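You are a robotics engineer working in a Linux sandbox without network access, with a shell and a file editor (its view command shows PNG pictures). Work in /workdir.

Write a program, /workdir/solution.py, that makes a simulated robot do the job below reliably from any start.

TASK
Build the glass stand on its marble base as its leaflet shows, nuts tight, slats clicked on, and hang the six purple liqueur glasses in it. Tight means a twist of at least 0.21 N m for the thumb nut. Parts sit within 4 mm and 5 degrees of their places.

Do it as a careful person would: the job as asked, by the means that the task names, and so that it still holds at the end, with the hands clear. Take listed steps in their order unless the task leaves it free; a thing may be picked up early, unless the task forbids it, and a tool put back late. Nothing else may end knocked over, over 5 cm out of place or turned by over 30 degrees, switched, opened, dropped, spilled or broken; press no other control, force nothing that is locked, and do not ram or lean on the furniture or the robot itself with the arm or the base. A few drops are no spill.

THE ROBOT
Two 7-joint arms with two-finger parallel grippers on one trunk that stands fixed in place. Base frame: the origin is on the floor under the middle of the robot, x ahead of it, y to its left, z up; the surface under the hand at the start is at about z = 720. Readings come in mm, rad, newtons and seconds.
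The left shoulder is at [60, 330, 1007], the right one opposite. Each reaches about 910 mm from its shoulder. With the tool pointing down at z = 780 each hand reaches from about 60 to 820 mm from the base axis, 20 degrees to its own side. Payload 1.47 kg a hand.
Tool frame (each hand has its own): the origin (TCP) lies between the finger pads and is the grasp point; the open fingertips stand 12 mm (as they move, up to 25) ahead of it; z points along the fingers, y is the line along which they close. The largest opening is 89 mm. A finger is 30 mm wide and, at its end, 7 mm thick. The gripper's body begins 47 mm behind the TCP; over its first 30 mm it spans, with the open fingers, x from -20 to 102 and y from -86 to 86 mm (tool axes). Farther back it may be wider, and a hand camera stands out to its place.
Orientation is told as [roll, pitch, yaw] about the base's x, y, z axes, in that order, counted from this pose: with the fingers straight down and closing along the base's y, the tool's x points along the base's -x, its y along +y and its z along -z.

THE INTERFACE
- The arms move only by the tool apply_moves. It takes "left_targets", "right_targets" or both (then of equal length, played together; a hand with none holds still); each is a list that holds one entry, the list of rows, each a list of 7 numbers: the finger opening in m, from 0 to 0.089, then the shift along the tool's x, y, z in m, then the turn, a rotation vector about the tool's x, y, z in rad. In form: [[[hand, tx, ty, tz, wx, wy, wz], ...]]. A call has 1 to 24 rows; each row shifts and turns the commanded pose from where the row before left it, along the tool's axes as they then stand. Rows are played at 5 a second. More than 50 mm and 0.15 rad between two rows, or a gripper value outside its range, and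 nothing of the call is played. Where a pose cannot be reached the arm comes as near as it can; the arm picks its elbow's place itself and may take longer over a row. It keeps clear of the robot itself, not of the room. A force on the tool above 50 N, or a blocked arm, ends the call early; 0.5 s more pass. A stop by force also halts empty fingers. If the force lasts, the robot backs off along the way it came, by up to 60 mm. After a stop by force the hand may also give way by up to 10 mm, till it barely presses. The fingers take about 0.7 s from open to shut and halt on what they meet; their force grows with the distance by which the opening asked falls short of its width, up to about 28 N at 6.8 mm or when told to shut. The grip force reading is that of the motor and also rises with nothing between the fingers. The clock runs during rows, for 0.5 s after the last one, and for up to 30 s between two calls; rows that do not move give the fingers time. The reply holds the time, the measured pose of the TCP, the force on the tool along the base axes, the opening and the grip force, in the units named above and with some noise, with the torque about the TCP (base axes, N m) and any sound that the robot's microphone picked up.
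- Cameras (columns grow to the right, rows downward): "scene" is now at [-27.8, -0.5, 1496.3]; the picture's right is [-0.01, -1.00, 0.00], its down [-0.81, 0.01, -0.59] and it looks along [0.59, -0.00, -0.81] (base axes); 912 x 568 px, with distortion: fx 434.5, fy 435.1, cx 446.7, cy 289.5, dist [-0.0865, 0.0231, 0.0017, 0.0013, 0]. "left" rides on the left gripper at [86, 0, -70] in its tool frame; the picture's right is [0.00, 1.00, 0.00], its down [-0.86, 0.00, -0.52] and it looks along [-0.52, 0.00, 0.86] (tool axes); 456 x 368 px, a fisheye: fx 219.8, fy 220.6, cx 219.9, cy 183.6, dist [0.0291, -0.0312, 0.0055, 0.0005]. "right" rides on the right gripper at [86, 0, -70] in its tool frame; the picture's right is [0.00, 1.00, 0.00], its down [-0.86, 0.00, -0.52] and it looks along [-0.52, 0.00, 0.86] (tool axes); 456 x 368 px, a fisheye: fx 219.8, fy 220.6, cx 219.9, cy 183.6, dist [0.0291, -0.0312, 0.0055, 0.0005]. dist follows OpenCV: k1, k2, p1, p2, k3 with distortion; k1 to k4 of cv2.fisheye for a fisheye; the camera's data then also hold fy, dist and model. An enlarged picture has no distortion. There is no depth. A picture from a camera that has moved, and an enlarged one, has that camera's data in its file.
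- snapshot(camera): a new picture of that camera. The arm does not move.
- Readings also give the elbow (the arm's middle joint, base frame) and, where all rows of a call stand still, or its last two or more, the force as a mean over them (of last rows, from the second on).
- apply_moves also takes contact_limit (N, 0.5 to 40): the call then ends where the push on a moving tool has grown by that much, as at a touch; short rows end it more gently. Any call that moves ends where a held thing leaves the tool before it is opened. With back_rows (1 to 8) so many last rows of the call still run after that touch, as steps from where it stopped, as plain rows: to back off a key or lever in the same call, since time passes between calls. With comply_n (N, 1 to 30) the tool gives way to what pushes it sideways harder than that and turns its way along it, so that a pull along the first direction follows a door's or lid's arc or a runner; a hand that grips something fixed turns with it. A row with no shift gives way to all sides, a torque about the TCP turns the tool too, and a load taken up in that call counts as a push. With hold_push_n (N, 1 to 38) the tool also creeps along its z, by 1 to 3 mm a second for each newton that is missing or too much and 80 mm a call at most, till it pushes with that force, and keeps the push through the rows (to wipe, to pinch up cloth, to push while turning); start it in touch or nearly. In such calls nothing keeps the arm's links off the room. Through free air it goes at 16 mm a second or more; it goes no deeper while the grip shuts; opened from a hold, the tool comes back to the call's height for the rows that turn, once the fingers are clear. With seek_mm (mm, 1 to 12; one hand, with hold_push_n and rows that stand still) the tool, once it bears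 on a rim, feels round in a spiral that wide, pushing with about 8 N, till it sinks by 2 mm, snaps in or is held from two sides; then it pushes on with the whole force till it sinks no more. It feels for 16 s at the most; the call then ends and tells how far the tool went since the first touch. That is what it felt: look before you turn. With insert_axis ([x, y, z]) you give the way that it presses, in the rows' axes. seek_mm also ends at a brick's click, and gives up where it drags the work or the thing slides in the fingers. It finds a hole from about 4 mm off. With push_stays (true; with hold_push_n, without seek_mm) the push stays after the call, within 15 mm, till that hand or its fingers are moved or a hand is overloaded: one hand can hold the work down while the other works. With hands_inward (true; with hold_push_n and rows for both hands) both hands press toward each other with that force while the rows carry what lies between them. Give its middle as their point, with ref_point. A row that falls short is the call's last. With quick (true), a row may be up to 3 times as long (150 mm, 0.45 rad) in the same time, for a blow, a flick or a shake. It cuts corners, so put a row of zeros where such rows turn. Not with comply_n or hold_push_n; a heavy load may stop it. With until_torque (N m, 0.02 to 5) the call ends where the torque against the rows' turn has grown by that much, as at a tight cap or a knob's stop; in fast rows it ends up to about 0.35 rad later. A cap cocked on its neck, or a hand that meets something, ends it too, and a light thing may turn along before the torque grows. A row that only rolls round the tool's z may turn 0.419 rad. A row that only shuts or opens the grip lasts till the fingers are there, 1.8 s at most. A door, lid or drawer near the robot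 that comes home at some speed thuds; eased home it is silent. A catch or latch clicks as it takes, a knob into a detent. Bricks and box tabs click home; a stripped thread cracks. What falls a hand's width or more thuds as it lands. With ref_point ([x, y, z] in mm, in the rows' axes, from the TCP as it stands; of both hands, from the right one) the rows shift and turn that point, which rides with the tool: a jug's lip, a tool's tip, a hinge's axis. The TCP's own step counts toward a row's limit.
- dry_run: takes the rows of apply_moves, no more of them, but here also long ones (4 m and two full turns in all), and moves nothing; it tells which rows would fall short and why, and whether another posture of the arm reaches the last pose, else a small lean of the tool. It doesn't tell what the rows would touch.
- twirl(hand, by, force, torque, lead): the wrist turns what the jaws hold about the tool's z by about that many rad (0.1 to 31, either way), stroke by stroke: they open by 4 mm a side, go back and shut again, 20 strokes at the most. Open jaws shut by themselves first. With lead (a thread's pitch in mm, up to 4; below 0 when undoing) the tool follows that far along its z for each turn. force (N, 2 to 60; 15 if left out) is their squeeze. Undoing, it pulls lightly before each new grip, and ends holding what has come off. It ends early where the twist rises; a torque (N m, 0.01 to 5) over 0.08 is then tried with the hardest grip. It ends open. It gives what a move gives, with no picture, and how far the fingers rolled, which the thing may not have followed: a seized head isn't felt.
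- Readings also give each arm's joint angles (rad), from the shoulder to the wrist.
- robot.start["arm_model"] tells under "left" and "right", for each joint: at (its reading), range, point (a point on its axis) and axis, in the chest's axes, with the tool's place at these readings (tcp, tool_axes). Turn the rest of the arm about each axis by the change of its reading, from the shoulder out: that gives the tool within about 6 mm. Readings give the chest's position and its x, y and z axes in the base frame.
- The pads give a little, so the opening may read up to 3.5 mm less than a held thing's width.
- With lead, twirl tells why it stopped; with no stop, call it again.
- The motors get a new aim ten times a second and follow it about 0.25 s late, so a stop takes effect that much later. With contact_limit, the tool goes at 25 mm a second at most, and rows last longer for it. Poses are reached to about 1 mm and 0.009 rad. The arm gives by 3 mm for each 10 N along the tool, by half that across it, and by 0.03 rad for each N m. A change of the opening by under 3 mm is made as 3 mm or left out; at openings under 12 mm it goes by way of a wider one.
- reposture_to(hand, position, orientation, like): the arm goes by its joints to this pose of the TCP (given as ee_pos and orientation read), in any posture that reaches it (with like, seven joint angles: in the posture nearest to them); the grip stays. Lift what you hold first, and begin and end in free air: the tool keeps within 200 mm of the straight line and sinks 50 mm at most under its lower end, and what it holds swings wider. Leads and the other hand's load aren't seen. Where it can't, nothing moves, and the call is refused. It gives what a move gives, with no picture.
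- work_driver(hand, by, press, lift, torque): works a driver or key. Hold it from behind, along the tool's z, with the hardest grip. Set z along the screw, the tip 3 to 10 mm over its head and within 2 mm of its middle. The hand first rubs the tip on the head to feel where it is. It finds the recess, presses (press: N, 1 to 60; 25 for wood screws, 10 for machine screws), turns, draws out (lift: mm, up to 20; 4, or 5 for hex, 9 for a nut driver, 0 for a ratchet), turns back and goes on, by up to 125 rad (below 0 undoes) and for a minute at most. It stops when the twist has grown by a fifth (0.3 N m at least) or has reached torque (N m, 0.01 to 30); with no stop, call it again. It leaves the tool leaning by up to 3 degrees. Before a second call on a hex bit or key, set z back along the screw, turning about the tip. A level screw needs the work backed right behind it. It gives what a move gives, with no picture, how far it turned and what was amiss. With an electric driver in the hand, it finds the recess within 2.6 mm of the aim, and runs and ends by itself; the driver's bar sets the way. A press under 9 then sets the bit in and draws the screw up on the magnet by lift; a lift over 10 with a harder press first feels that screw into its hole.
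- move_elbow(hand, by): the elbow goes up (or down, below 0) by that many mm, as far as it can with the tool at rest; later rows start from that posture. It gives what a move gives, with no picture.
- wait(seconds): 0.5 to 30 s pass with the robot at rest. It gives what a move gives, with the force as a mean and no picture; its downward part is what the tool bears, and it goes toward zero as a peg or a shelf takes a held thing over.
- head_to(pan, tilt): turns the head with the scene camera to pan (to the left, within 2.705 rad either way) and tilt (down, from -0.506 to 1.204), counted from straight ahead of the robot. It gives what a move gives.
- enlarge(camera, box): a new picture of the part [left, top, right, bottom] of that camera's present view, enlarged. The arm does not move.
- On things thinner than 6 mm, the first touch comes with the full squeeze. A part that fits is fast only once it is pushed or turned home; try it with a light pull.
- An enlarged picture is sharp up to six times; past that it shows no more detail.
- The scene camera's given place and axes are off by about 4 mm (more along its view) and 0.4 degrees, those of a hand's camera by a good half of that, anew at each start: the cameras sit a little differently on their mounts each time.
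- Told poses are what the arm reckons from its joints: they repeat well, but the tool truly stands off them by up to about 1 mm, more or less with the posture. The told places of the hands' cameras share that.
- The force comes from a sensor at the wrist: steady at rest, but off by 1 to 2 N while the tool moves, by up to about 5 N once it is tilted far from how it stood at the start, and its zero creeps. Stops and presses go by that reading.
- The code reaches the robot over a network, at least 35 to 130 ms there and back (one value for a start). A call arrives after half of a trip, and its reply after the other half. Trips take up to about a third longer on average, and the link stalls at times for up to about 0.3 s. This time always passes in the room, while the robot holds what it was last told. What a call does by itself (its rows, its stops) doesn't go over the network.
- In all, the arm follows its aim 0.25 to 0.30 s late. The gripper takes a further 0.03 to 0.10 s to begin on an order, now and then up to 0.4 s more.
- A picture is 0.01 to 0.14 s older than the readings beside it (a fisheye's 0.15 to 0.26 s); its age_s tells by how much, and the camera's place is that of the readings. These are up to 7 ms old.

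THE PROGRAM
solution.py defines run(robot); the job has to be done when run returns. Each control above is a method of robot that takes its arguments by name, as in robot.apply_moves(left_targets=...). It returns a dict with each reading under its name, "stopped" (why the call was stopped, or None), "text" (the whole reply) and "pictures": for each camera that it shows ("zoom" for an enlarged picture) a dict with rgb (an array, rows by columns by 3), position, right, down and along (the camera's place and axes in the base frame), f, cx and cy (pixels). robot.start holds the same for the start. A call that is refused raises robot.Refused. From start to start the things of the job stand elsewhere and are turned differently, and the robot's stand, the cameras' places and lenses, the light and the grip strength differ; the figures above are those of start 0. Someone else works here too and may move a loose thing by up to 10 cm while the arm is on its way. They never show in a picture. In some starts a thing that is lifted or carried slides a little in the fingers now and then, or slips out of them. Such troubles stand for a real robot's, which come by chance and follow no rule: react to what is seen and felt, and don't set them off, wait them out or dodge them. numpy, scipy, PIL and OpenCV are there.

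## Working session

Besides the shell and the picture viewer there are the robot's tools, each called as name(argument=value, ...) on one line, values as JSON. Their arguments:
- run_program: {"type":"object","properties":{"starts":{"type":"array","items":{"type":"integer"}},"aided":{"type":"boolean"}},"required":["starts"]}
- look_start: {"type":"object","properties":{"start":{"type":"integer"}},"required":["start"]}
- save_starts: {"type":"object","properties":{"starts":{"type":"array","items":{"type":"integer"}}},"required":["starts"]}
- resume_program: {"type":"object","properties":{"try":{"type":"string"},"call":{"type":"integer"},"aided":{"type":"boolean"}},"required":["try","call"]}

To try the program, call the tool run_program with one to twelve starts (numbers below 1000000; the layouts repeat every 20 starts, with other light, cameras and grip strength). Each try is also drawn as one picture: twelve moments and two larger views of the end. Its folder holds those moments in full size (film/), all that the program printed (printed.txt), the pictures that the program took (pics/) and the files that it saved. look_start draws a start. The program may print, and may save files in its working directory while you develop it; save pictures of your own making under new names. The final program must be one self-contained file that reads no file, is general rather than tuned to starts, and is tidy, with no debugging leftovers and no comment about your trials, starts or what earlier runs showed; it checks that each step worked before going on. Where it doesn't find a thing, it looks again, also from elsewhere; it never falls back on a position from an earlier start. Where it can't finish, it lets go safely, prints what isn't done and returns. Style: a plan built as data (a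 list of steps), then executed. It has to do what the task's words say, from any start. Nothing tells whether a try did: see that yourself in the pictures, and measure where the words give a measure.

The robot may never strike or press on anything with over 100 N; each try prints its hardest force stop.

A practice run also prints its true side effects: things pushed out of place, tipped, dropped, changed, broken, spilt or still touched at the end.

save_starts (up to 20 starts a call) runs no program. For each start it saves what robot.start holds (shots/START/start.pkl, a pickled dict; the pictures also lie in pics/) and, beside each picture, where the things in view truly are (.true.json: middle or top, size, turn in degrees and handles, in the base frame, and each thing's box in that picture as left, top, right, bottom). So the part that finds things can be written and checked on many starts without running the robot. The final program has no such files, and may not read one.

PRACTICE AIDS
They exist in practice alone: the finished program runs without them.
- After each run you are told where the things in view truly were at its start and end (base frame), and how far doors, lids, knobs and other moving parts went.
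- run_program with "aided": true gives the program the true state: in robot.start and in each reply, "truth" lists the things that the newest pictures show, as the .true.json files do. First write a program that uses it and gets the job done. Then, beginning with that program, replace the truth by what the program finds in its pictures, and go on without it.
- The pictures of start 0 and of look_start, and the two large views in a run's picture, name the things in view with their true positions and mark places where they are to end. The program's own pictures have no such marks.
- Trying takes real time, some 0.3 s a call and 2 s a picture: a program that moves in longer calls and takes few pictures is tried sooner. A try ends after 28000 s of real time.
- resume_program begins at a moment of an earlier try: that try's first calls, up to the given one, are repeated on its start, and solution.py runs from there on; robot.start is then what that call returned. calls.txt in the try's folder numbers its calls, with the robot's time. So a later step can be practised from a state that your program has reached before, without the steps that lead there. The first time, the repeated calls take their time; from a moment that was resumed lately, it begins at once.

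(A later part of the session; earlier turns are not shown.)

```bash
cd /workdir; ls; wc -l src/*.py; cat dev/build.sh
```

```text
__pycache__
data
dev
pics
runs
shots
solution.py
src
start0
view
  350 src/a_geometry.py
  291 src/b_vision.py
  125 src/c_arm.py
  155 src/d_bench.py
  538 src/e_job.py
 1459 total
#!/bin/bash
# build.sh [dev files...]  -> /workdir/solution.py ; always also dev/core.py
cd /workdir; cat src/*.py > dev/core.py
if [ -n "$1" ]; then cat dev/core.py dev/hooks.py "$@" > solution.py; else cp dev/core.py solution.py; fi
python -m py_compile solution.py
```

```bash
cd /workdir; cat src/a_geometry.py
```

```text
"""Builds the glass stand on its marble base and hangs the six liqueur glasses in it.

Lengths are in mm and angles in rad. A pose is a 4 x 4 matrix in the robot's base frame. A part's own frame
has its origin in the middle of its underside; the stand's frame lies on the table, with x along the beam.
"""
from copy import copy
from dataclasses import dataclass
from functools import cached_property
from itertools import islice, product

import cv2
import numpy as np
from scipy import ndimage
from scipy.spatial.transform import Rotation

# The kit, and where the leaflet puts its parts in the stand's frame.
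TABLE = 720.0
SLAB_SIZE, SLAB_TOP, SOCKET_TOP = (281.0, 140.0), 20.0, 40.0
POST_X, POST_LENGTH, STUD_LENGTH = 118.0, 112.0, 31.0
BEAM_HEIGHT, TENON_HEIGHT, TENON_X = 18.0, 14.0, (78.0, 26.0, -26.0, -78.0)
NUT_HEIGHT, THREAD_PITCH, NUT_TORQUE = 16.0, 1.25, 0.3
SLAT_LENGTH, SLAT_PLATE, SLAT_HEIGHT = 136.0, 7.0, 21.0
GLASS_HEIGHT, GLASS_X, GLASS_Y, GLASS_Z = 110.0, (52.0, 0.0, -52.0), 48.0, 49.7
POST_TOP = SLAB_TOP + POST_LENGTH
BEAM_TOP = POST_TOP + BEAM_HEIGHT


class Trouble(Exception):
    """A step did not work out."""


# ---------------------------------------------------------------------------------------------- poses

def frame(x=0.0, y=0.0, z=0.0, yaw=0.0):
    c, s = np.cos(yaw), np.sin(yaw)
    return np.array([[c, -s, 0, x], [s, c, 0, y], [0, 0, 1, z], [0, 0, 0, 1.0]])


def pose_of(axes, position):
    pose = np.eye(4)
    pose[:3, :3], pose[:3, 3] = axes, position
    return pose


def turn(vector):
    return Rotation.from_rotvec(vector).as_matrix()


def turn_between(a, b):
    """The rotation vector, in base axes, that takes pose a's axes to pose b's."""
    return Rotation.from_matrix(b[:3, :3] @ a[:3, :3].T).as_rotvec()


def inverse(pose):
    return np.linalg.inv(pose)


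def carry(pose, points):
    return np.asarray(points, float) @ pose[:3, :3].T + pose[:3, 3]


def nudged(pose, step, pivot=(0, 0, 0)):
    """The pose shifted by step[:3] and turned by step[3:], in base axes, about its own point `pivot`."""
    point, spin = carry(pose, pivot), turn(step[3:6])
    return pose_of(spin @ pose[:3, :3], point + spin @ (pose[:3, 3] - point) + step[:3])


def shifted(pose, x=0.0, y=0.0, z=0.0):
    return frame(x, y, z) @ pose


def heading(pose):
    """The yaw of a part or of a tool, read from its y axis."""
    return np.arctan2(-pose[0, 1], pose[1, 1])


def lean(pose):
    return np.arccos(min(1.0, abs(pose[2, 2])))


def wrap(angle, period=2 * np.pi):
    return (angle + period / 2) % period - period / 2


def apart(a, b):
    return np.linalg.norm(a[:2, 3] - b[:2, 3])


def ramp(value, zero, one):
    return np.clip((value - zero) / (one - zero), 0, 1)


# --------------------------------------------------------------------------------------------- shapes

def rectangle(length, width, x=0.0, y=0.0):
    return np.array([[1, -1], [1, 1], [-1, 1], [-1, -1]]) * [length / 2, width / 2] + [x, y]


def circle(diameter, x=0.0, corners=24, phase=0.0):
    angles = (np.arange(corners) + phase) * 2 * np.pi / corners
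    return np.c_[np.cos(angles), np.sin(angles)] * diameter / 2 + [x, 0]


def chamfered(length, width, cut):
    corners = zip(rectangle(length, width - 2 * cut), rectangle(length - 2 * cut, width), (-1, 1, -1, 1))
    return np.array([point for *pair, order in corners for point in pair[::order]])


def rounded(length, width, radius):
    arcs = circle(2 * radius, corners=16)[np.arange(17) % 16]
    middles = rectangle(length - 2 * radius, width - 2 * radius)[[1, 2, 3, 0]]
    return np.vstack([middle + arcs[4 * i:4 * i + 5] for i, middle in enumerate(middles)])


class Shape:
    """A body as points along its edges, to match with pictures, and as convex solids, which hide things.

    Each point has the normals of the two faces that meet there. A soft edge shows only as an outline.
    """

    def __init__(self):
        self.points, self.tangents, self.faces = np.zeros((0, 3)), np.zeros((0, 3)), np.zeros((0, 2, 3))
        self.soft, self.solids = np.zeros(0, bool), []

    def edge(self, a, b, faces, soft=False):
        a, b = np.array(a, float), np.array(b, float)
        length = np.linalg.norm(b - a)
        count = max(1, int(length))
        self.points = np.r_[self.points, a + np.outer((np.arange(count) + 0.5) / count, b - a)]
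        self.tangents = np.r_[self.tangents, [(b - a) / length] * count]
        self.faces = np.r_[self.faces, [faces] * count]
        self.soft = np.r_[self.soft, [soft] * count]

    def prism(self, outline, low, high, top_outline=None, soft=(), hidden=(), bevel=0.0):
        """Adds an upright prism or frustum; `soft` and `hidden` name its "top", "side" or "bottom" edges."""
        under = np.c_[outline, np.full(len(outline), low)]
        over = np.c_[outline if top_outline is None else top_outline, np.full(len(outline), high)]
        normals = np.cross(np.roll(under, -1, 0) - under, over - under)
        normals /= np.linalg.norm(normals, axis=1, keepdims=True)
        for i in range(len(outline)):
            edges = {"top": (over[i - 1], over[i], [[0, 0, 1], normals[i - 1]]),
                     "side": (under[i], over[i], [normals[i], normals[i - 1]]),
                     "bottom": (under[i - 1], under[i], [[0, 0, -1], normals[i - 1]])}
            for name, (a, b, faces) in edges.items():
                inwards = np.sum(faces, axis=0) * bevel / 2 * (name != "side")
                if name not in hidden:
                    self.edge(a - inwards, b - inwards, faces, name in soft)
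        self.solids.append((np.r_[normals, [[0, 0, 1], [0, 0, -1]]], np.r_[(normals * under).sum(1), high, -low]))
        return self

    def lathe(self, profile, corners=24):
        """Adds a round body, given as (height, diameter) pairs, that shows only as an outline."""
        bands = [np.tile([0.0, 0.0, -1.0], (corners, 1))]
        for (low, under), (high, over) in zip(profile, profile[1:]):
            self.prism(circle(under, 0, corners), low, high, circle(over, 0, corners), ("side",), ("top", "bottom"))
            bands.append(self.solids[-1][0][:corners])
        for (z, diameter), below, above in zip(profile, bands, bands[1:] + [-bands[0]]):
            ring = at_heights(circle(diameter, 0, corners), z)
            for i in range(corners):
                self.edge(ring[i - 1], ring[i], [below[i - 1], above[i - 1]], True)
        return self

    def add(self, other, pose):
        axes = pose[:3, :3].T
        self.points = np.r_[self.points, carry(pose, other.points)]
        self.tangents, self.faces = np.r_[self.tangents, other.tangents @ axes], np.r_[self.faces, other.faces @ axes]
        self.soft = np.r_[self.soft, other.soft]
        self.solids += other.solids_at(pose)
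        return self

    def hole(self, outline, z):
        for a, b in zip(outline, np.roll(outline, -1, 0)):
            self.edge([*a, z], [*b, z], [[0, 0, 1], [0, 0, 1]])
        return self

    def solids_at(self, pose, margin=0.0):
        turned = [(normals @ pose[:3, :3].T, offsets) for normals, offsets in self.solids]
        return [(normals, offsets + normals @ pose[:3, 3] + margin) for normals, offsets in turned]

    @cached_property
    def cloud(self):
        """The edge points thinned to one in each 4 mm cube, for clearance checks."""
        return self.points[np.unique(np.round(self.points / 4), axis=0, return_index=True)[1]]

    @cached_property
    def middle(self):
        return (self.points.min(0) + self.points.max(0)) / 2


def add_socket(shape, x):
    return shape.prism(rectangle(31.6, 31.6, x), SLAB_TOP, SOCKET_TOP).hole(rectangle(25.4, 25.4, x), SOCKET_TOP)


def base_shape():
    shape = Shape().prism(rectangle(*SLAB_SIZE), 2, SLAB_TOP, hidden=("bottom", "side"))
    return add_socket(add_socket(shape, POST_X), -POST_X)


def post_shape():
    shape, tip = Shape(), POST_LENGTH + STUD_LENGTH
    shape.prism(chamfered(24.0, 24.0, 1.2), 0, POST_LENGTH, soft=("side",), bevel=1.2)
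    shape.prism(circle(7.8), POST_LENGTH, tip - 1.5, soft=("side",), hidden=("top",))
    return shape.prism(circle(7.8), tip - 1.5, tip, circle(5.8), hidden=("side", "bottom"))


def beam_shape():
    shape = Shape().prism(rectangle(266.0, 23.7), 0, BEAM_HEIGHT)
    for x in TENON_X:
        shape.prism(rectangle(16.6, 7.4, x), BEAM_HEIGHT, BEAM_HEIGHT + TENON_HEIGHT)
    return shape.hole(circle(9.55, POST_X), BEAM_HEIGHT).hole(circle(9.55, -POST_X), BEAM_HEIGHT)


def nut_shape():
    shape = Shape().prism(circle(29.1, corners=12, phase=0.5), 6, NUT_HEIGHT, soft=("side",))
    return shape.hole(circle(8.6), NUT_HEIGHT)


def slat_shape():
    shape = Shape().prism(rounded(38.0, SLAT_LENGTH, 8.8), 0, SLAT_PLATE, soft=("side",))
    return shape.prism(rectangle(38.0, 23.7), SLAT_PLATE, SLAT_HEIGHT).hole(rectangle(18.9, 8.9), SLAT_HEIGHT)


def glass_shape():
    """A glass, upside down."""
    shape = Shape().lathe([(108.3, 35.6), (GLASS_HEIGHT, 35.6)], corners=48)
    return shape.lathe([(0, 33), (10, 35.5), (20, 35.5), (30, 33.5), (40, 27), (47, 18), (53, 8), (59, 5), (100, 5)])


def at_heights(outline, *heights):
    return np.array([[x, y, z] for z in heights for x, y in outline], float)


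def lattice(xs, ys):
    return [(x, y) for x in xs for y in ys]


@dataclass(eq=False)
class Kind:
    """A kind of part: its shape, how it is spotted and how it is held."""
    name: str
    count: int
    shape: Shape
    period: float          # the yaw after which it looks the same
    yaws: int              # so many yaws are tried within that period
    probes: list           # (colour, weight, points); a negative weight means "not this colour"
    sure: float = 0.55     # a find counts from this score on
    grips: tuple = ()      # (width, height of the fingertips, yaw); the first is the one to build with

    @cached_property
    def height(self):
        return self.shape.points[:, 2].max()

    @cached_property
    def radius(self):
        return np.linalg.norm(self.shape.cloud[:, :2], axis=1).max()


BASE = Kind("base", 1, base_shape(), np.pi, 90, [
    ("brass", 1, at_heights(np.r_[rectangle(28, 28, POST_X), rectangle(28, 28, -POST_X)], 38)),
    ("marble", 1, at_heights(lattice((-130, -65, 0, 65, 130), (-60, -30, 30, 60)), 20)),
    ("marble", -0.5, at_heights(lattice((-100, -30, 30, 100), (-82, 82)), 20))])
POST = Kind("post", 2, post_shape(), np.pi / 2, 1, [
    ("walnut", 1, at_heights(circle(17, corners=4), 10, 35, 60, 85, 108)),
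    ("brass", 1, at_heights([(0, 0)], 120, 126, 132, 138)),
    ("walnut", -0.3, at_heights(circle(44, corners=8), 112))], grips=((24, 85, 0),))
BEAM = Kind("beam", 1, beam_shape(), np.pi, 120, [
    ("walnut", 1, at_heights(lattice(np.linspace(-128, 128, 9), (-7, 7)), 18)),
    ("walnut", -0.5, at_heights(lattice((-125, -60, 0, 60, 125), (-22, 22)), 10)),
    ("walnut", -0.3, at_heights(lattice((-142, 142), (0,)), 10)),
    ("dark", 0.3, at_heights(lattice((-POST_X, POST_X), (0,)), 18))], grips=((24, 4, 0), (24, 12, 0)))
NUT = Kind("nut", 2, nut_shape(), np.pi / 6, 1, [
    ("brass", 1, at_heights(circle(21, corners=10), 16)),
    ("brass", -0.7, at_heights(circle(42, corners=10), 12))], sure=0.5, grips=((28, 6, 0),))
SLAT = Kind("slat", 4, slat_shape(), np.pi, 36, [
    ("beech", 1, at_heights(lattice((-13, 13), (-60, -42, -24, 24, 42, 60)), 7)),
    ("beech", -0.5, at_heights(lattice((-27, 27), (-55, -30, 30, 55)), 4)),
    ("beech", -0.3, at_heights(lattice((-8, 8), (-76, 76)), 4)),
    ("dark", 0.5, at_heights(lattice((-5, 0, 5), (0,)), 21))], grips=((24, 8, 0), (38, 3, np.pi / 2)))
GLASS = Kind("glass", 6, glass_shape(), np.pi / 12, 1, [
    ("purple", 1, at_heights(circle(29, corners=12), 109)),
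    ("purple", 0.7, at_heights(circle(16, corners=4), 15, 35)),
    ("purple", -0.5, at_heights(circle(44, corners=12), 109))], sure=0.4, grips=((36, 101, 0),))
KINDS = (POST, BEAM, NUT, SLAT, GLASS)


@dataclass(eq=False)
class Part:
    kind: Kind
    pose: np.ndarray
    quality: float = 1.0

    @property
    def cloud(self):
        return carry(self.pose, self.kind.shape.cloud)

    def solids(self, margin=0.0):
        return self.kind.shape.solids_at(self.pose, margin)

    def within(self, pose):
        """The part, given in a frame that has this pose."""
        return Part(self.kind, pose @ self.pose, self.quality)


def joined(parts):
    shape = Shape()
    for part in parts:
        shape.add(part.kind.shape, part.pose)
    return shape


def fingertip(opening):
    """How far the fingertips stand ahead of the TCP at this opening."""
    return float(np.interp(opening, (0, 12, 24, 36, 50, 70, 89), (24, 24.9, 24.8, 24.2, 22.8, 18.5, 12)))


def hand_boxes(opening):
    """The gripper as boxes (low corner, high corner) in the tool frame; each reaches back to the wrist."""
    tip, half = fingertip(opening), opening / 2
    knuckle = np.interp(opening, (0, 24, 44, 89), (52, 63, 72, 87))
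    boxes = [((-32, -54, -250), (32, 54, -46)), ((-40, -54, -250), (40, 54, -80)),
             ((-62, -25, -250), (0, 25, -83)), ((0, -16, -250), (105, 16, -64))]
    for low, high, depth, wide in ((half, half + 7, tip, 15), (half, half + 13, tip - 10, 15),
                                   (half, half + 20, tip - 38, 19), (half, half + 34, tip - 50, 19),
                                   (half, knuckle, tip - 60, 9)):
        boxes += [((-wide, low, -250), (wide, high, depth)), ((-wide, -high, -250), (wide, -low, depth))]
    return np.array(boxes, float)


def box_solid(pose, low, high):
    normals = np.r_[pose[:3, :3].T, -pose[:3, :3].T]
    return normals, np.r_[high, -np.asarray(low)] + normals @ pose[:3, 3]


def gap(points, solids):
    """About how far the points keep from the convex solids; below 0 where one is inside."""
    if not len(points):
        return np.inf
    return min(((points @ normals.T - offsets).max(1).min() for normals, offsets in solids), default=np.inf)


def behind(points, eye, solids):
    """Which points have one of the convex solids between themselves and the eye."""
    hidden, rays = np.zeros(len(points), bool), eye - points
    for normals, offsets in solids:
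        rate = rays @ normals.T
        cross = (offsets - points @ normals.T) / np.where(np.abs(rate) < 1e-9, 1e-9, rate)
        hidden |= np.where(rate < 0, cross, 0).max(1) < np.where(rate < 0, 1, cross).min(1)
    return hidden
```

```bash
cd /workdir; cat src/b_vision.py
```

```text
# --------------------------------------------------------------------------------------------- vision

def chroma(rgb):
    """Redness and yellowness of each pixel, whatever its brightness."""
    logs = np.log(cv2.GaussianBlur(rgb.astype(np.float32), (0, 0), 0.9) + 4)
    return np.stack([logs[..., 0] - logs[..., 1], logs[..., 1] - logs[..., 2]], -1)


def camera_pose(picture):
    left, _, right = np.linalg.svd(np.array([picture["right"], picture["down"], picture["along"]], float).T)
    return pose_of(left @ right, picture["position"])


class Camera:
    """One camera: its lens, the colour it gives the table, and the error of its told place."""

    def __init__(self, robot, name):
        self.robot, self.name, self.lens = robot, name, robot.start["pictures"][name]
        self.correction = np.eye(4)
        self.size = np.array(self.lens["rgb"].shape[1::-1])
        table = at_heights(lattice(range(300, 700, 6), range(-400, 400, 6)), TABLE)
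        u, v = np.clip(self.pixels(camera_pose(self.lens), table), 0, self.size - 1).astype(int).T
        colours = chroma(self.lens["rgb"])[v, u][self.lens["rgb"][v, u, 1] > 70]
        self.tint = np.array([0.09, 0.15])
        for radius in (0.12, 0.08, 0.05, 0.05):
            near = colours[np.linalg.norm(colours - self.tint, axis=1) < radius]
            self.tint = np.median(near, axis=0) if len(near) else self.tint

    def pixels(self, told, points):
        """About where the points lie in the camera's whole picture; good enough for aiming."""
        local = carry(inverse(told), points)
        radius = np.hypot(local[:, 0], local[:, 1]) + 1e-9
        angle = np.minimum(np.arctan2(radius, local[:, 2]), 1.4)
        spread = angle if self.lens["model"] == "fisheye" else np.tan(angle)
        return local[:, :2] * (spread / radius)[:, None] * self.lens["f"] + [self.lens["cx"], self.lens["cy"]]

    def enlarge(self, told, points, blockers=()):
        """An enlarged view that takes in the points, as far as the camera can."""
        pixels = np.clip(self.pixels(told, points), 0, self.size)
        middle = (pixels.min(0) + pixels.max(0)) / 2
        half = np.clip(np.ptp(pixels, axis=0) * 0.54 + 6, 32, self.size / 2 - 2)
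        middle = np.clip(middle, half + 1, self.size - half - 1)
        box = [float(value) for value in np.r_[middle - half, middle + half]]
        return View(self.robot.enlarge(camera=self.name, box=box)["pictures"]["zoom"], self, blockers)


class View:
    """An enlarged picture, with the solids known to block parts of it."""

    def __init__(self, picture, camera, blockers=()):
        self.rgb, self.camera, self.blockers = picture["rgb"], camera, list(blockers)
        self.told, self.focal = camera_pose(picture), picture["f"]
        self.centre = np.array([picture["cx"], picture["cy"]])
        self.size = np.array(self.rgb.shape[1::-1])
        self.lab = cv2.cvtColor(self.rgb.astype(np.float32) / 255, cv2.COLOR_RGB2Lab)

    @property
    def pose(self):
        return self.told @ self.camera.correction

    def past(self, parts, margin=1.0):
        """The same view, with these parts among what blocks it."""
        view = copy(self)
        view.blockers = self.blockers + [solid for part in parts for solid in part.solids(margin)]
        return view

    def project(self, points, pose=None):
        pose = self.pose if pose is None else pose
        local = (points - pose[:3, 3]) @ pose[:3, :3]
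        return local[..., :2] / np.maximum(local[..., 2:], 1.0) * self.focal + self.centre

    def shows(self, points, border=4):
        pixels = self.project(points)
        inside = ((pixels > border) & (pixels < self.size - border)).all(-1)
        return inside & ~behind(points, self.pose[:3, 3], self.blockers)

    def scale(self, point):
        """Pixels to a millimetre at this point."""
        return self.focal / max(1.0, (point - self.pose[:3, 3]) @ self.pose[:3, 2])

    @cached_property
    def colours(self):
        """For each material, how much each pixel looks like it, from 0 to 1."""
        red, yellow = np.moveaxis(chroma(self.rgb) - self.camera.tint.astype(np.float32), -1, 0)
        hue, strength = np.degrees(np.arctan2(red, yellow)), np.hypot(red, yellow)
        light = cv2.GaussianBlur(self.lab[..., 0], (0, 0), 0.9)
        pale = (strength < 0.15) & (light > 30)
        shade = light / (np.median(light[pale]) if pale.mean() > 0.02 else 65.0)
        brightest = cv2.dilate(light, np.ones((25, 25), np.uint8))
        contrast = cv2.morphologyEx(light, cv2.MORPH_GRADIENT, np.ones((5, 5), np.uint8)) / (light + 20)
        return {
            "brass": ramp(yellow, 0.12, 0.28) * ramp(hue, 27, 20) * ramp(hue, -30, -20),
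            "beech": (ramp(red, 0.02, 0.06) * ramp(hue, 12, 20) * ramp(yellow, -0.12, -0.07)
                      * ramp(shade - 0.25 * ramp(hue, 48, 70), 0.55, 0.72)),
            "walnut": (ramp(red, 0.025, 0.07) * ramp(hue, 24, 34) * ramp(yellow, -0.2, -0.13)
                       * ramp(shade - 0.15 * ramp(hue, 55, 80), 0.95, 0.78)),
            "purple": ramp(yellow, -0.13, -0.23) * ramp(red, -0.02, 0.05) * ramp(hue, 115, 130),
            "marble": ramp(yellow, -0.04, -0.09) * ramp(strength, 0.3, 0.22) * ramp(shade, 0.5, 0.7),
            "table": ((strength < 0.11) & (shade > 0.35) | (light > 93)) & (contrast < 0.06),
            "dark": ramp(light / (brightest + 1), 0.7, 0.45)}

    def colour_at(self, colour, points):
        """The likeness to that material at points given as a 2D array of places; NaN outside the picture."""
        pixels = self.project(points).astype(np.float32)
        return cv2.remap(self.colours[colour].astype(np.float32), pixels[..., 0], pixels[..., 1],
                         cv2.INTER_LINEAR, borderMode=cv2.BORDER_CONSTANT, borderValue=np.nan)

    def bare_top(self, points, seeds):
        """Which of the points show plain table that stretches, with no edge between, to some of the seeds."""
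        regions = ndimage.label(ndimage.binary_opening(self.colours["table"], iterations=2))[0]
        u, v = np.moveaxis(np.round(self.project(points)).clip(-1, self.size).astype(int) + 1, -1, 0)
        regions = np.pad(regions, 1)[v, u]
        return (regions > 0) & (np.bincount(regions[seeds], minlength=regions.max() + 1) > 10)[regions]


def spot(view, kind, middle, radius, floor=TABLE, cell=2.5):
    """Poses within `radius` of `middle` at which the colours suit an upright part, best first."""
    pad = int(max(np.linalg.norm(points[:, :2], axis=1).max() for _, _, points in kind.probes) / cell) + 2
    half = int(radius / cell)
    steps = np.arange(-half - pad, half + pad + 1) * cell
    xs, ys = np.meshgrid(middle[0] + steps, middle[1] + steps, indexing="ij")
    layers = {(colour, z): np.nan_to_num(view.colour_at(colour, np.stack([xs, ys, 0 * xs + floor + z], -1)), nan=0.45)
              for colour, _, points in kind.probes for z in set(points[:, 2])}
    span = 2 * half + 1
    best, best_yaw = np.full((span, span), -1.0), np.zeros((span, span))
    for yaw in np.arange(kind.yaws) * kind.period / kind.yaws:
        score = np.zeros((span, span), np.float32)
        for colour, weight, points in kind.probes:
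            cells = np.round(carry(frame(yaw=yaw), points)[:, :2] / cell).astype(int) + pad
            for (i, j), z in zip(cells, points[:, 2]):
                score += layers[colour, z][i:i + span, j:j + span] * (weight / len(points))
        best_yaw[score > best] = yaw
        best = np.maximum(best, score)
    best = cv2.GaussianBlur(best, (0, 0), 0.7) / sum(weight for _, weight, _ in kind.probes if weight > 0)
    peaks = np.argwhere((best == ndimage.maximum_filter(best, 7)) & (best > 0.45))
    poses = (frame(xs[i + pad, j + pad], ys[i + pad, j + pad], floor, best_yaw[i, j])
             for i, j in sorted(peaks, key=lambda peak: -best[tuple(peak)])[:60])
    return list(islice((pose for pose in poses if in_sight(view, kind, pose)), 2 * kind.count + 3))


def in_sight(view, kind, pose):
    points = np.vstack([points for _, weight, points in kind.probes if weight > 0])
    return view.shows(carry(pose, points)).mean() > 0.8


def match_edges(view, shape, pose, eye, reach):
    """For the shape's visible edge points: the point, the normal in the picture, the edge found, its strength."""
    local_eye = carry(inverse(pose), eye[:3, 3])
    facing = np.einsum("ijk,ik->ij", shape.faces, local_eye - shape.points) > 0
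    chosen = np.flatnonzero(np.where(shape.soft, facing[:, 0] ^ facing[:, 1], facing.any(1)))
    chosen = chosen[view.shows(carry(pose, shape.points[chosen]), 6)]
    chosen = chosen[::1 + len(chosen) // 700]
    chosen = chosen[~behind(shape.points[chosen], local_eye, shape.solids_at(np.eye(4), -0.7))]
    points = shape.points[chosen]
    pixels = view.project(carry(pose, points), eye)
    along = view.project(carry(pose, points + shape.tangents[chosen]), eye) - pixels
    length = np.linalg.norm(along, axis=1)
    keep = length > 0.3 * view.scale(carry(pose, shape.middle))
    points, pixels, along = points[keep], pixels[keep], along[keep] / length[keep, None]
    normals = along[:, ::-1] * [1, -1]
    if not len(points):
        return points, normals, pixels, np.zeros(0)
    offsets = np.arange(-int(reach) - 3.0, int(reach) + 4.0)
    profile = 0
    for side in (-2.0, 0.0, 2.0):
        grid = (pixels[:, None] + normals[:, None] * offsets[:, None] + side * along[:, None]).astype(np.float32)
        profile = profile + cv2.remap(view.lab, grid[..., 0], grid[..., 1], cv2.INTER_LINEAR,
                                      borderMode=cv2.BORDER_REPLICATE) / 3
    slope = np.sqrt((ndimage.gaussian_filter1d(profile, 1.0, axis=1, order=1) ** 2 * [1, 3, 3]).sum(2))
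    peak = (slope >= np.roll(slope, 1, 1)) & (slope >= np.roll(slope, -1, 1)) & (np.abs(offsets) <= reach)
    merit = np.sqrt(slope) * peak * np.exp(-0.5 * (offsets / reach) ** 2)
    rows, best = np.arange(len(points)), np.clip(merit.argmax(1), 1, len(offsets) - 2)
    before, at, after = slope[rows, best - 1], slope[rows, best], slope[rows, best + 1]
    offset = offsets[best] + np.clip(0.5 * (before - after) / np.minimum(before - 2 * at + after, -1e-6), -0.5, 0.5)
    return points, normals, pixels + normals * offset[:, None], ramp(at, 0.4, 1.6) * (merit.max(1) > 0)


@dataclass
class Fit:
    pose: np.ndarray
    quality: float       # the share of the visible edge points that lie on an edge of the picture


def fit(shape, pose, views, freedom, search=3.0, axes=np.eye(3), camera_freedom=None):
    """Moves the shape till its edges lie on those in the views.

    `freedom` is the spread expected of its shift and turn along `axes`; `search` is how far, in mm, edges are
    first looked for. With `camera_freedom`, the correction of the views' camera is fitted too.
    """
    spread = np.r_[freedom, np.zeros(6) if camera_freedom is None else camera_freedom].astype(float)
    free = np.flatnonzero(spread)
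    scales = [view.scale(carry(pose, shape.middle)) for view in views]
    least = [max(2.0, 0.4 * scale) for scale in scales]

    def unpack(values):
        step = np.zeros(12)
        step[free] = values * spread[free]
        return nudged(pose, np.r_[axes @ step[:3], axes @ step[3:6]], shape.middle), nudged(np.eye(4), step[6:])

    def misses(values, matches):
        moved, change = unpack(values)
        return np.concatenate([((view.project(carry(moved, points), view.pose @ change) - found) * normals).sum(1)
                               for view, (points, normals, found, _) in zip(views, matches)])

    values = np.zeros(len(free))
    for share in (1.0, 0.7, 0.45, 0.25, 0.12, 0.0):
        moved, change = unpack(values)
        reaches = [max(low, share * search * scale) for low, scale in zip(least, scales)]
        matches = [match_edges(view, shape, moved, view.pose @ change, reach) for view, reach in zip(views, reaches)]
        strength = np.concatenate([match[3] for match in matches])
        counts = np.array([len(match[3]) for match in matches])
        reach, say = np.repeat(reaches, counts), np.repeat(np.minimum(1, 150 / (counts + 1)), counts)
        if len(strength) < 12:
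            return Fit(pose, 0.0)
        miss = misses(values, matches)
        slopes = np.array([misses(values + 0.01 * unit, matches) - miss for unit in np.eye(len(free))]).T / 0.01
        step = np.zeros(len(free))
        for _ in range(4):
            weight = say * strength / (1 + ((miss + slopes @ step) / (0.4 * reach)) ** 2) / (1.0 + reach) ** 2
            step = np.linalg.solve(slopes.T @ (slopes * weight[:, None]) + np.eye(len(free)),
                                   -slopes.T @ (weight * miss) - values)
        values = values + step
    moved, change = unpack(values)
    if camera_freedom is not None:
        views[0].camera.correction = views[0].camera.correction @ change
    quality = (strength * ramp(np.abs(miss + slopes @ step), 0.75 * reach, 0.4 * reach)).mean()
    return Fit(moved, float(quality))


def best_fit(shape, guesses, *how):
    return max((fit(shape, guess, *how) for guess in guesses), key=lambda result: result.quality, default=Fit(None, 0))


def climb(shape, guesses, *how):
    """The best fit of a long thing, tried again from places beside it for as long as that improves it."""
    hops = [frame(x) for x in (-22, -14, -8, -4, 4, 8, 14, 22)] + [frame(y=y) for y in (-9, -4, 4, 9)]
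    best = best_fit(shape, guesses, *how)
    while 0 < best.quality < 0.9:
        again = best_fit(shape, [best.pose @ hop for hop in hops], *how)
        if again.quality < best.quality + 0.02:
            break
        best = again
    return best


def likeness(view, kind, pose):
    """How well the colours in the view suit the part at this pose, from 0 to 1."""
    score = total = 0.0
    for colour, weight, points in kind.probes:
        points = carry(pose, points)
        points = points[view.shows(points, 1)]
        if len(points):
            score += weight * view.colour_at(colour, points[None]).mean()
            total += max(weight, 0)
    return max(0.0, score / total) if total else 0.0


def find(view, kind, middle, radius, floor=TABLE):
    """The upright parts of this kind that the view shows near `middle`."""
    found = [refine(view, kind, guess) for guess in spot(view, kind, middle, radius, floor)]
    return distinct([part for part in found if part.quality > kind.sure])


def refine(view, kind, guess):
    """The part as the view shows it near the guess, with a score for its edges and its colours."""
    search = climb if kind is BEAM else best_fit
    result = search(kind.shape, variants(kind, guess), [view], upright(kind, 4), 4)
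    result = fit(kind.shape, result.pose, [view], upright(kind, 2), 2)
    return Part(kind, result.pose, result.quality * np.sqrt(likeness(view, kind, result.pose)))


def distinct(parts):
    """The parts, surest first, without those that would take up the same room as a surer one."""
    kept = []
    for part in sorted(parts, key=lambda part: -part.quality):
        if all(gap(part.cloud, other.solids()) > 0.5 for other in kept):
            kept.append(part)
    return kept


def variants(kind, pose):
    """The pose at several yaws, for parts whose colours do not tell how they are turned."""
    count = {POST: 6, NUT: 3}.get(kind, 1)
    return [pose @ frame(yaw=wrap(kind.period * i / count, kind.period)) for i in range(count)]


def upright(kind, shift, rise=0.0):
    """The freedom of a part that stands on something level."""
    return (shift, shift, rise, 0, 0, 0 if kind is GLASS else 0.15)
```

```bash
cd /workdir; cat src/c_arm.py src/d_bench.py
```

```text
# ----------------------------------------------------------------------------------------------- arms

DOWN = np.diag([-1.0, 1.0, -1.0, 1.0])
REACH = 640.0
READY_JOINTS = [0.0, -0.65, -0.43, 2.46, -0.27, 1.29, -2.09]


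def tilt_of(tool):
    """The rotation vector that leans a tool from straight down to where it points."""
    axis = np.cross([0, 0, -1], tool[:3, 2])
    return axis / (np.linalg.norm(axis) + 1e-12) * np.arccos(np.clip(-tool[2, 2], -1, 1))


def tool_at(position, yaw, tilt=(0, 0, 0)):
    return pose_of(turn(tilt) @ (frame(yaw=yaw) @ DOWN)[:3, :3], position)


class Arm:
    """One arm with its gripper and its camera."""

    def __init__(self, robot, name):
        self.robot, self.name, self.side = robot, name, 1 if name == "left" else -1
        self.read(robot.start)
        chest = pose_of(np.transpose(robot.start["chest axes"]), robot.start["chest position"])
        self.shoulder = carry(chest, (60, 330 * self.side, 0))
        self.rest = tool_at((330, 480 * self.side, 1030), 1.3 * self.side)
        self.camera = Camera(robot, name)
        self.mount = inverse(self.pose) @ camera_pose(self.camera.lens)
        self.opening = min(89.0, self.width)

    def read(self, reply):
        axes = Rotation.from_euler("xyz", reply[self.name + "_orientation"]).as_matrix()
        self.pose = pose_of(axes, reply[self.name + "_ee_pos"]) @ DOWN
        self.force, self.torque = (np.array(reply[self.name + key]) for key in ("_ft_force", "_wrist_torque"))
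        self.width, self.joints = reply[self.name + "_grip_width"], reply[self.name + "_joint angles"]
        self.stopped, self.text = reply.get("stopped"), reply.get("text", "")

    def stretch(self, tool):
        """How far the wrist is from the shoulder with the tool at this pose."""
        x, y, z = carry(inverse(tool), self.shoulder)
        return np.hypot(np.hypot(x, y) - 76, z + 247)

    def azimuth(self, position):
        return np.arctan2(position[1] - self.shoulder[1], position[0] - self.shoulder[0])

    def wrist(self, tool):
        """The wrist's roll from its end stop, from 0 to a full turn."""
        yaw = heading(nudged(tool, np.r_[0, 0, 0, -tilt_of(tool)]))
        return self.side * (yaw - self.azimuth(tool[:3, 3])) % (2 * np.pi)

    def reaches(self, tool):
        return self.stretch(tool) < REACH and 0.3 < self.wrist(tool) < 5.9

    def leaned(self, tool):
        """The pose, leaning outwards as much as it takes to be within reach."""
        outwards = self.azimuth(tool[:3, 3])
        step = 0.01 * np.array([0, 0, 0, np.sin(outwards), -np.cos(outwards), 0])
        for _ in range(100):
            if self.stretch(tool) < REACH:
                break
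            tool = nudged(tool, step)
        return tool

    def line(self, start, goal, step=45.0):
        """Poses along the straight way to the goal, rolling the wrist the way that its stops allow."""
        wrists = np.array([self.wrist(start), self.wrist(goal)])
        if np.linalg.norm(turn_between(start, goal)) < 0.3 and abs(wrists[1] - wrists[0]) > np.pi:
            wrists[1] = wrists[0] + wrap(wrists[1] - wrists[0])
        elif start is self.pose:
            wrists[0] = self.joints[6] + np.pi + wrap(wrists[0] - self.joints[6] - np.pi)
        ends = np.array([np.r_[tool[:3, 3], tilt_of(tool), wrist] for tool, wrist in zip((start, goal), wrists)])
        count = max(1, int(np.ceil(np.linalg.norm(ends[1, :3] - ends[0, :3]) / step)))
        while True:
            poses = [tool_at(row[:3], self.azimuth(row) + self.side * row[6], row[3:6])
                     for row in np.linspace(ends[0], ends[1], count + 1)]
            poses = [start] + [self.leaned(pose) for pose in poses[1:-1]] + [goal]
            if count > 90 or max(np.linalg.norm(turn_between(*pair)) for pair in zip(poses, poses[1:])) < 0.145:
                return poses[1:]
            count += 1 + count // 8

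    def rows(self, poses):
        steps = [inverse(before) @ after for before, after in zip([self.pose] + poses, poses)]
        return [[self.opening / 1000, *(step[:3, 3] / 1000).tolist(),
                 *Rotation.from_matrix(step[:3, :3]).as_rotvec().tolist()] for step in steps]

    def follow(self, poses, **options):
        """Plays the poses; False if the robot ended the move early."""
        rows = self.rows(poses)
        for first in range(0, len(rows), 24):
            self.read(self.robot.apply_moves(**{self.name + "_targets": [rows[first:first + 24]]}, **options))
            if self.stopped:
                return False
        return True

    def go(self, goal, step=45.0, **options):
        return self.follow(self.line(self.pose, goal, step), **options)

    def stay(self, rows=3, **options):
        return self.follow([self.pose] * rows, **options)

    def settle(self, goal, tolerance=0.35):
        """Goes to a pose near by, and corrects what the arm misses it by."""
        for _ in range(4):
            if np.linalg.norm(goal[:3, 3] - self.pose[:3, 3]) < tolerance and \
                    np.linalg.norm(turn_between(self.pose, goal)) < 0.01 * tolerance:
                break
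            self.follow(self.line(self.pose, goal, 15) + [goal])

    def grip(self, opening):
        self.opening = float(np.clip(opening, 0, 89))
        self.stay(1)

    def unfold(self):
        """At the resting place: takes the usual posture if the upper arm is turned over."""
        if abs(self.joints[2]) > 1.2:
            self.read(self.robot.reposture_to(hand=self.name, position=self.rest[:3, 3].tolist(),
                                              orientation=[0.0, 0.0, float(heading(self.rest))], like=READY_JOINTS))

    def look(self, points):
        """An enlarged view of the points from where the hand is, once it has come to rest."""
        self.stay(1)
        hand = [box_solid(self.pose, low - 1.5, high + 1.5) for low, high in hand_boxes(self.width) if high[0] < 80]
        return self.camera.enlarge(self.pose @ self.mount, points, hand)


# ------------------------------------------------------------------------------------------ the bench

FOUNDATION = Part(BASE, frame())
CELL = 5.0
GRID = np.stack(np.meshgrid(np.arange(150, 1000, CELL), np.arange(-700, 700, CELL), TABLE, indexing="ij"), -1)[:, :, 0]
PLAY = 9.0             # the fingers open by this much more than a part is wide
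LEAST_ROOM = 3.0       # between the hand and anything that it is not to touch
LEAFLET_SLOPE = 0.5    # the leaflets behind the work lean back by at least this much for each mm of height


def cells(points):
    index = np.round((np.asarray(points)[..., :2] - GRID[0, 0, :2]) / CELL).astype(int)
    return tuple(np.moveaxis(np.clip(index, 0, np.array(GRID.shape[:2]) - 1), -1, 0))


def footprint(points):
    """The cells of the table that lie under the points' convex hull."""
    hull = cv2.convexHull(np.transpose(cells(points))[:, ::-1].astype(np.int32))
    return cv2.fillConvexPoly(np.zeros(GRID.shape[:2], np.uint8), hull, 1) > 0


def distance_to(mask):
    return ndimage.distance_transform_edt(~mask) * CELL


def around(position, radius, low=TABLE, high=TABLE):
    return at_heights(circle(2 * radius) + position[:2], low, high)


@dataclass(eq=False)
class Grasp:
    """One way to hold a part, with the room that it leaves and the loose part that is nearest to the hand."""
    arm: Arm
    part: Part
    tool: np.ndarray
    width: float
    play: float
    room: float
    nearest: Part

    @property
    def cost(self):
        blocked = 0 if self.room >= LEAST_ROOM else 20 if self.nearest else 60
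        tight = 3 * ramp(self.room, 15, LEAST_ROOM) + 0.3 * (PLAY - self.play)
        return blocked + tight + 4 * lean(self.tool) + strain(self.arm, self.tool)


def strain(arm, tool):
    """How ill a pose suits an arm: best is near by, with the camera on the robot's side."""
    return arm.stretch(tool) / 300 + 0.25 * abs(arm.wrist(tool) - 0.8)


def building_grip(kind):
    """The tool's pose in the frame of a part that it holds for building."""
    width, tips, _ = kind.grips[0]
    return frame(z=tips + fingertip(width)) @ DOWN


def alike(part):
    """The poses in which the part would look just the same."""
    return [part.pose @ frame(yaw=yaw) for yaw in np.arange(0, 2 * np.pi - 0.01, part.kind.period)]


class Bench:
    """What is known of the table: the stand as far as it is built, the loose parts and where the top is bare."""

    def __init__(self):
        self.stand = None
        self.built = [FOUNDATION]
        self.loose, self.mistaken = [], []
        self.bare, self.depth = np.zeros(GRID.shape[:2], bool), 0.0

    def standing(self, but=()):
        return [part.within(self.stand) for part in self.built if part not in but]

    def locate(self, view, guesses, rough=False):
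        """Takes the stand's pose from the view, if it shows near one of the guesses."""
        shape, freedom = joined(self.built), (4, 4, 4 * rough, 0.005 * rough, 0.005 * rough, 0.03)
        result = climb(shape, guesses, [view], freedom, 4)
        if result.quality < 0.6:
            return False
        before = 0.0 if self.stand is None else heading(self.stand)
        self.stand = frame(*result.pose[:2, 3], TABLE, before + wrap(heading(result.pose) - before, np.pi))
        return True

    def update(self, view, middle, radius):
        """Brings the loose parts and the bare top up to date with what the view shows."""
        view, stand = view.past(self.standing()), self.standing()
        wanted = [kind for kind in KINDS if sum(part.kind is kind for part in self.built) < kind.count]
        seen = [part for kind in wanted for part in find(view, kind, middle, radius)]
        seen = [part for part in distinct(seen) if gap(part.cloud, stand[0].solids()) > -2 and not self.known_false(part)]
        kept = [part for part in self.loose if part.kind in wanted
                and not any(new.kind is part.kind and apart(new.pose, part.pose) < 22 for new in seen)
                and not (in_sight(view, part.kind, part.pose) and likeness(view, part.kind, part.pose) < 0.25)]
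        self.loose = seen + kept
        under = distance_to(np.any([footprint(part.cloud) for part in stand[:1] + self.loose], axis=0)) < 15
        self.bare |= under | view.bare_top(GRID, under)
        self.depth = max(self.depth, stand[0].cloud[:, 0].max() + 10)

    def known_false(self, part):
        return sum(other.kind is part.kind and apart(other.pose, part.pose) < 15 for other in self.mistaken) > 1

    def room_meter(self, but=()):
        """A function that tells how far the hand keeps from all else, and which loose part is nearest."""
        parts = [(part, part.cloud, part.solids()) for part in self.standing() + self.loose if part not in but]
        backs = ndimage.grey_closing(np.where(self.bare, GRID[..., 0], self.depth).max(0), 15) + CELL

        def room(tool, opening):
            boxes = hand_boxes(opening)
            corners = carry(tool, [(x, y, high[2]) for low, high in boxes for x, y in product(*zip(low[:2], high[:2]))])
            heights = corners[:, 2] - TABLE
            gaps = [((backs[cells(corners)[1]] + LEAFLET_SLOPE * heights - corners[:, 0]).min(), None),
                    (heights.min() * 8, None)]
            for part, cloud, solids in parts:
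                if apart(part.pose, tool) < part.kind.radius + 160:
                    local = carry(inverse(tool), cloud)[:, None]
                    outside = np.maximum(np.maximum(boxes[:, 0] - local, local - boxes[:, 1]), 0)
                    least = min(np.sqrt((outside ** 2).sum(2).min()), gap(corners, solids))
                    gaps.append((least, part if part in self.loose else None))
            fixed = min(least for least, part in gaps if part is None)
            return (fixed, None) if fixed < LEAST_ROOM else min(gaps, key=lambda entry: entry[0])

        return room

    def grasps(self, part, arms, to_build):
        """The ways in which these arms can take the part, best first: to build with it, or just to move it."""
        room, found = self.room_meter([part]), []
        grips, pitches = (part.kind.grips[:1], [0]) if to_build else (part.kind.grips, np.linspace(-0.6, 0.6, 9))
        for (width, tips, yaw), pitch, pose in product(grips, pitches, alike(part)):
            tip = pose @ frame(z=tips + 15 * abs(np.sin(pitch)), yaw=yaw) @ DOWN @ pose_of(turn([0, pitch, 0]), 0)
            tool = tip @ frame(z=-fingertip(width))
            able = [arm for arm in arms if arm.reaches(tool) and arm.reaches(shifted(tool, z=30))]
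            for play in (PLAY, PLAY - 4) if able else ():
                space = room(tool, width + play)
                found += [Grasp(arm, part, tool, width, play, *space) for arm in able]
                if space[0] > 2 * LEAST_ROOM:
                    break
        return sorted(found, key=lambda grasp: grasp.cost)

    def free_places(self, kind, near, keep_off):
        """Poses at which a part could be put down, out of the way of the work; roomy and near ones first."""
        lanes = carry(self.stand, at_heights(rectangle(190, 250), 0))
        taken = ~self.bare | keep_off | footprint(self.standing()[0].cloud) | footprint(lanes)
        for part in self.loose:
            taken |= footprint(part.cloud)
        space = distance_to(taken)
        spots = GRID[::2, ::2][space[::2, ::2] > 15]
        spots = spots[np.argsort(np.linalg.norm(spots[:, :2] - near[:2], axis=1))]
        yaws = np.arange(0, kind.period, np.pi / 6) if kind.period > 2 else [0]
        for margin, position, yaw in product((30, 18, 8), spots, yaws):
            pose = frame(*position, yaw)
            if space[cells(position)] > margin + 10 and space[cells(carry(pose, kind.shape.cloud))].min() > margin:
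                yield Part(kind, pose)
```

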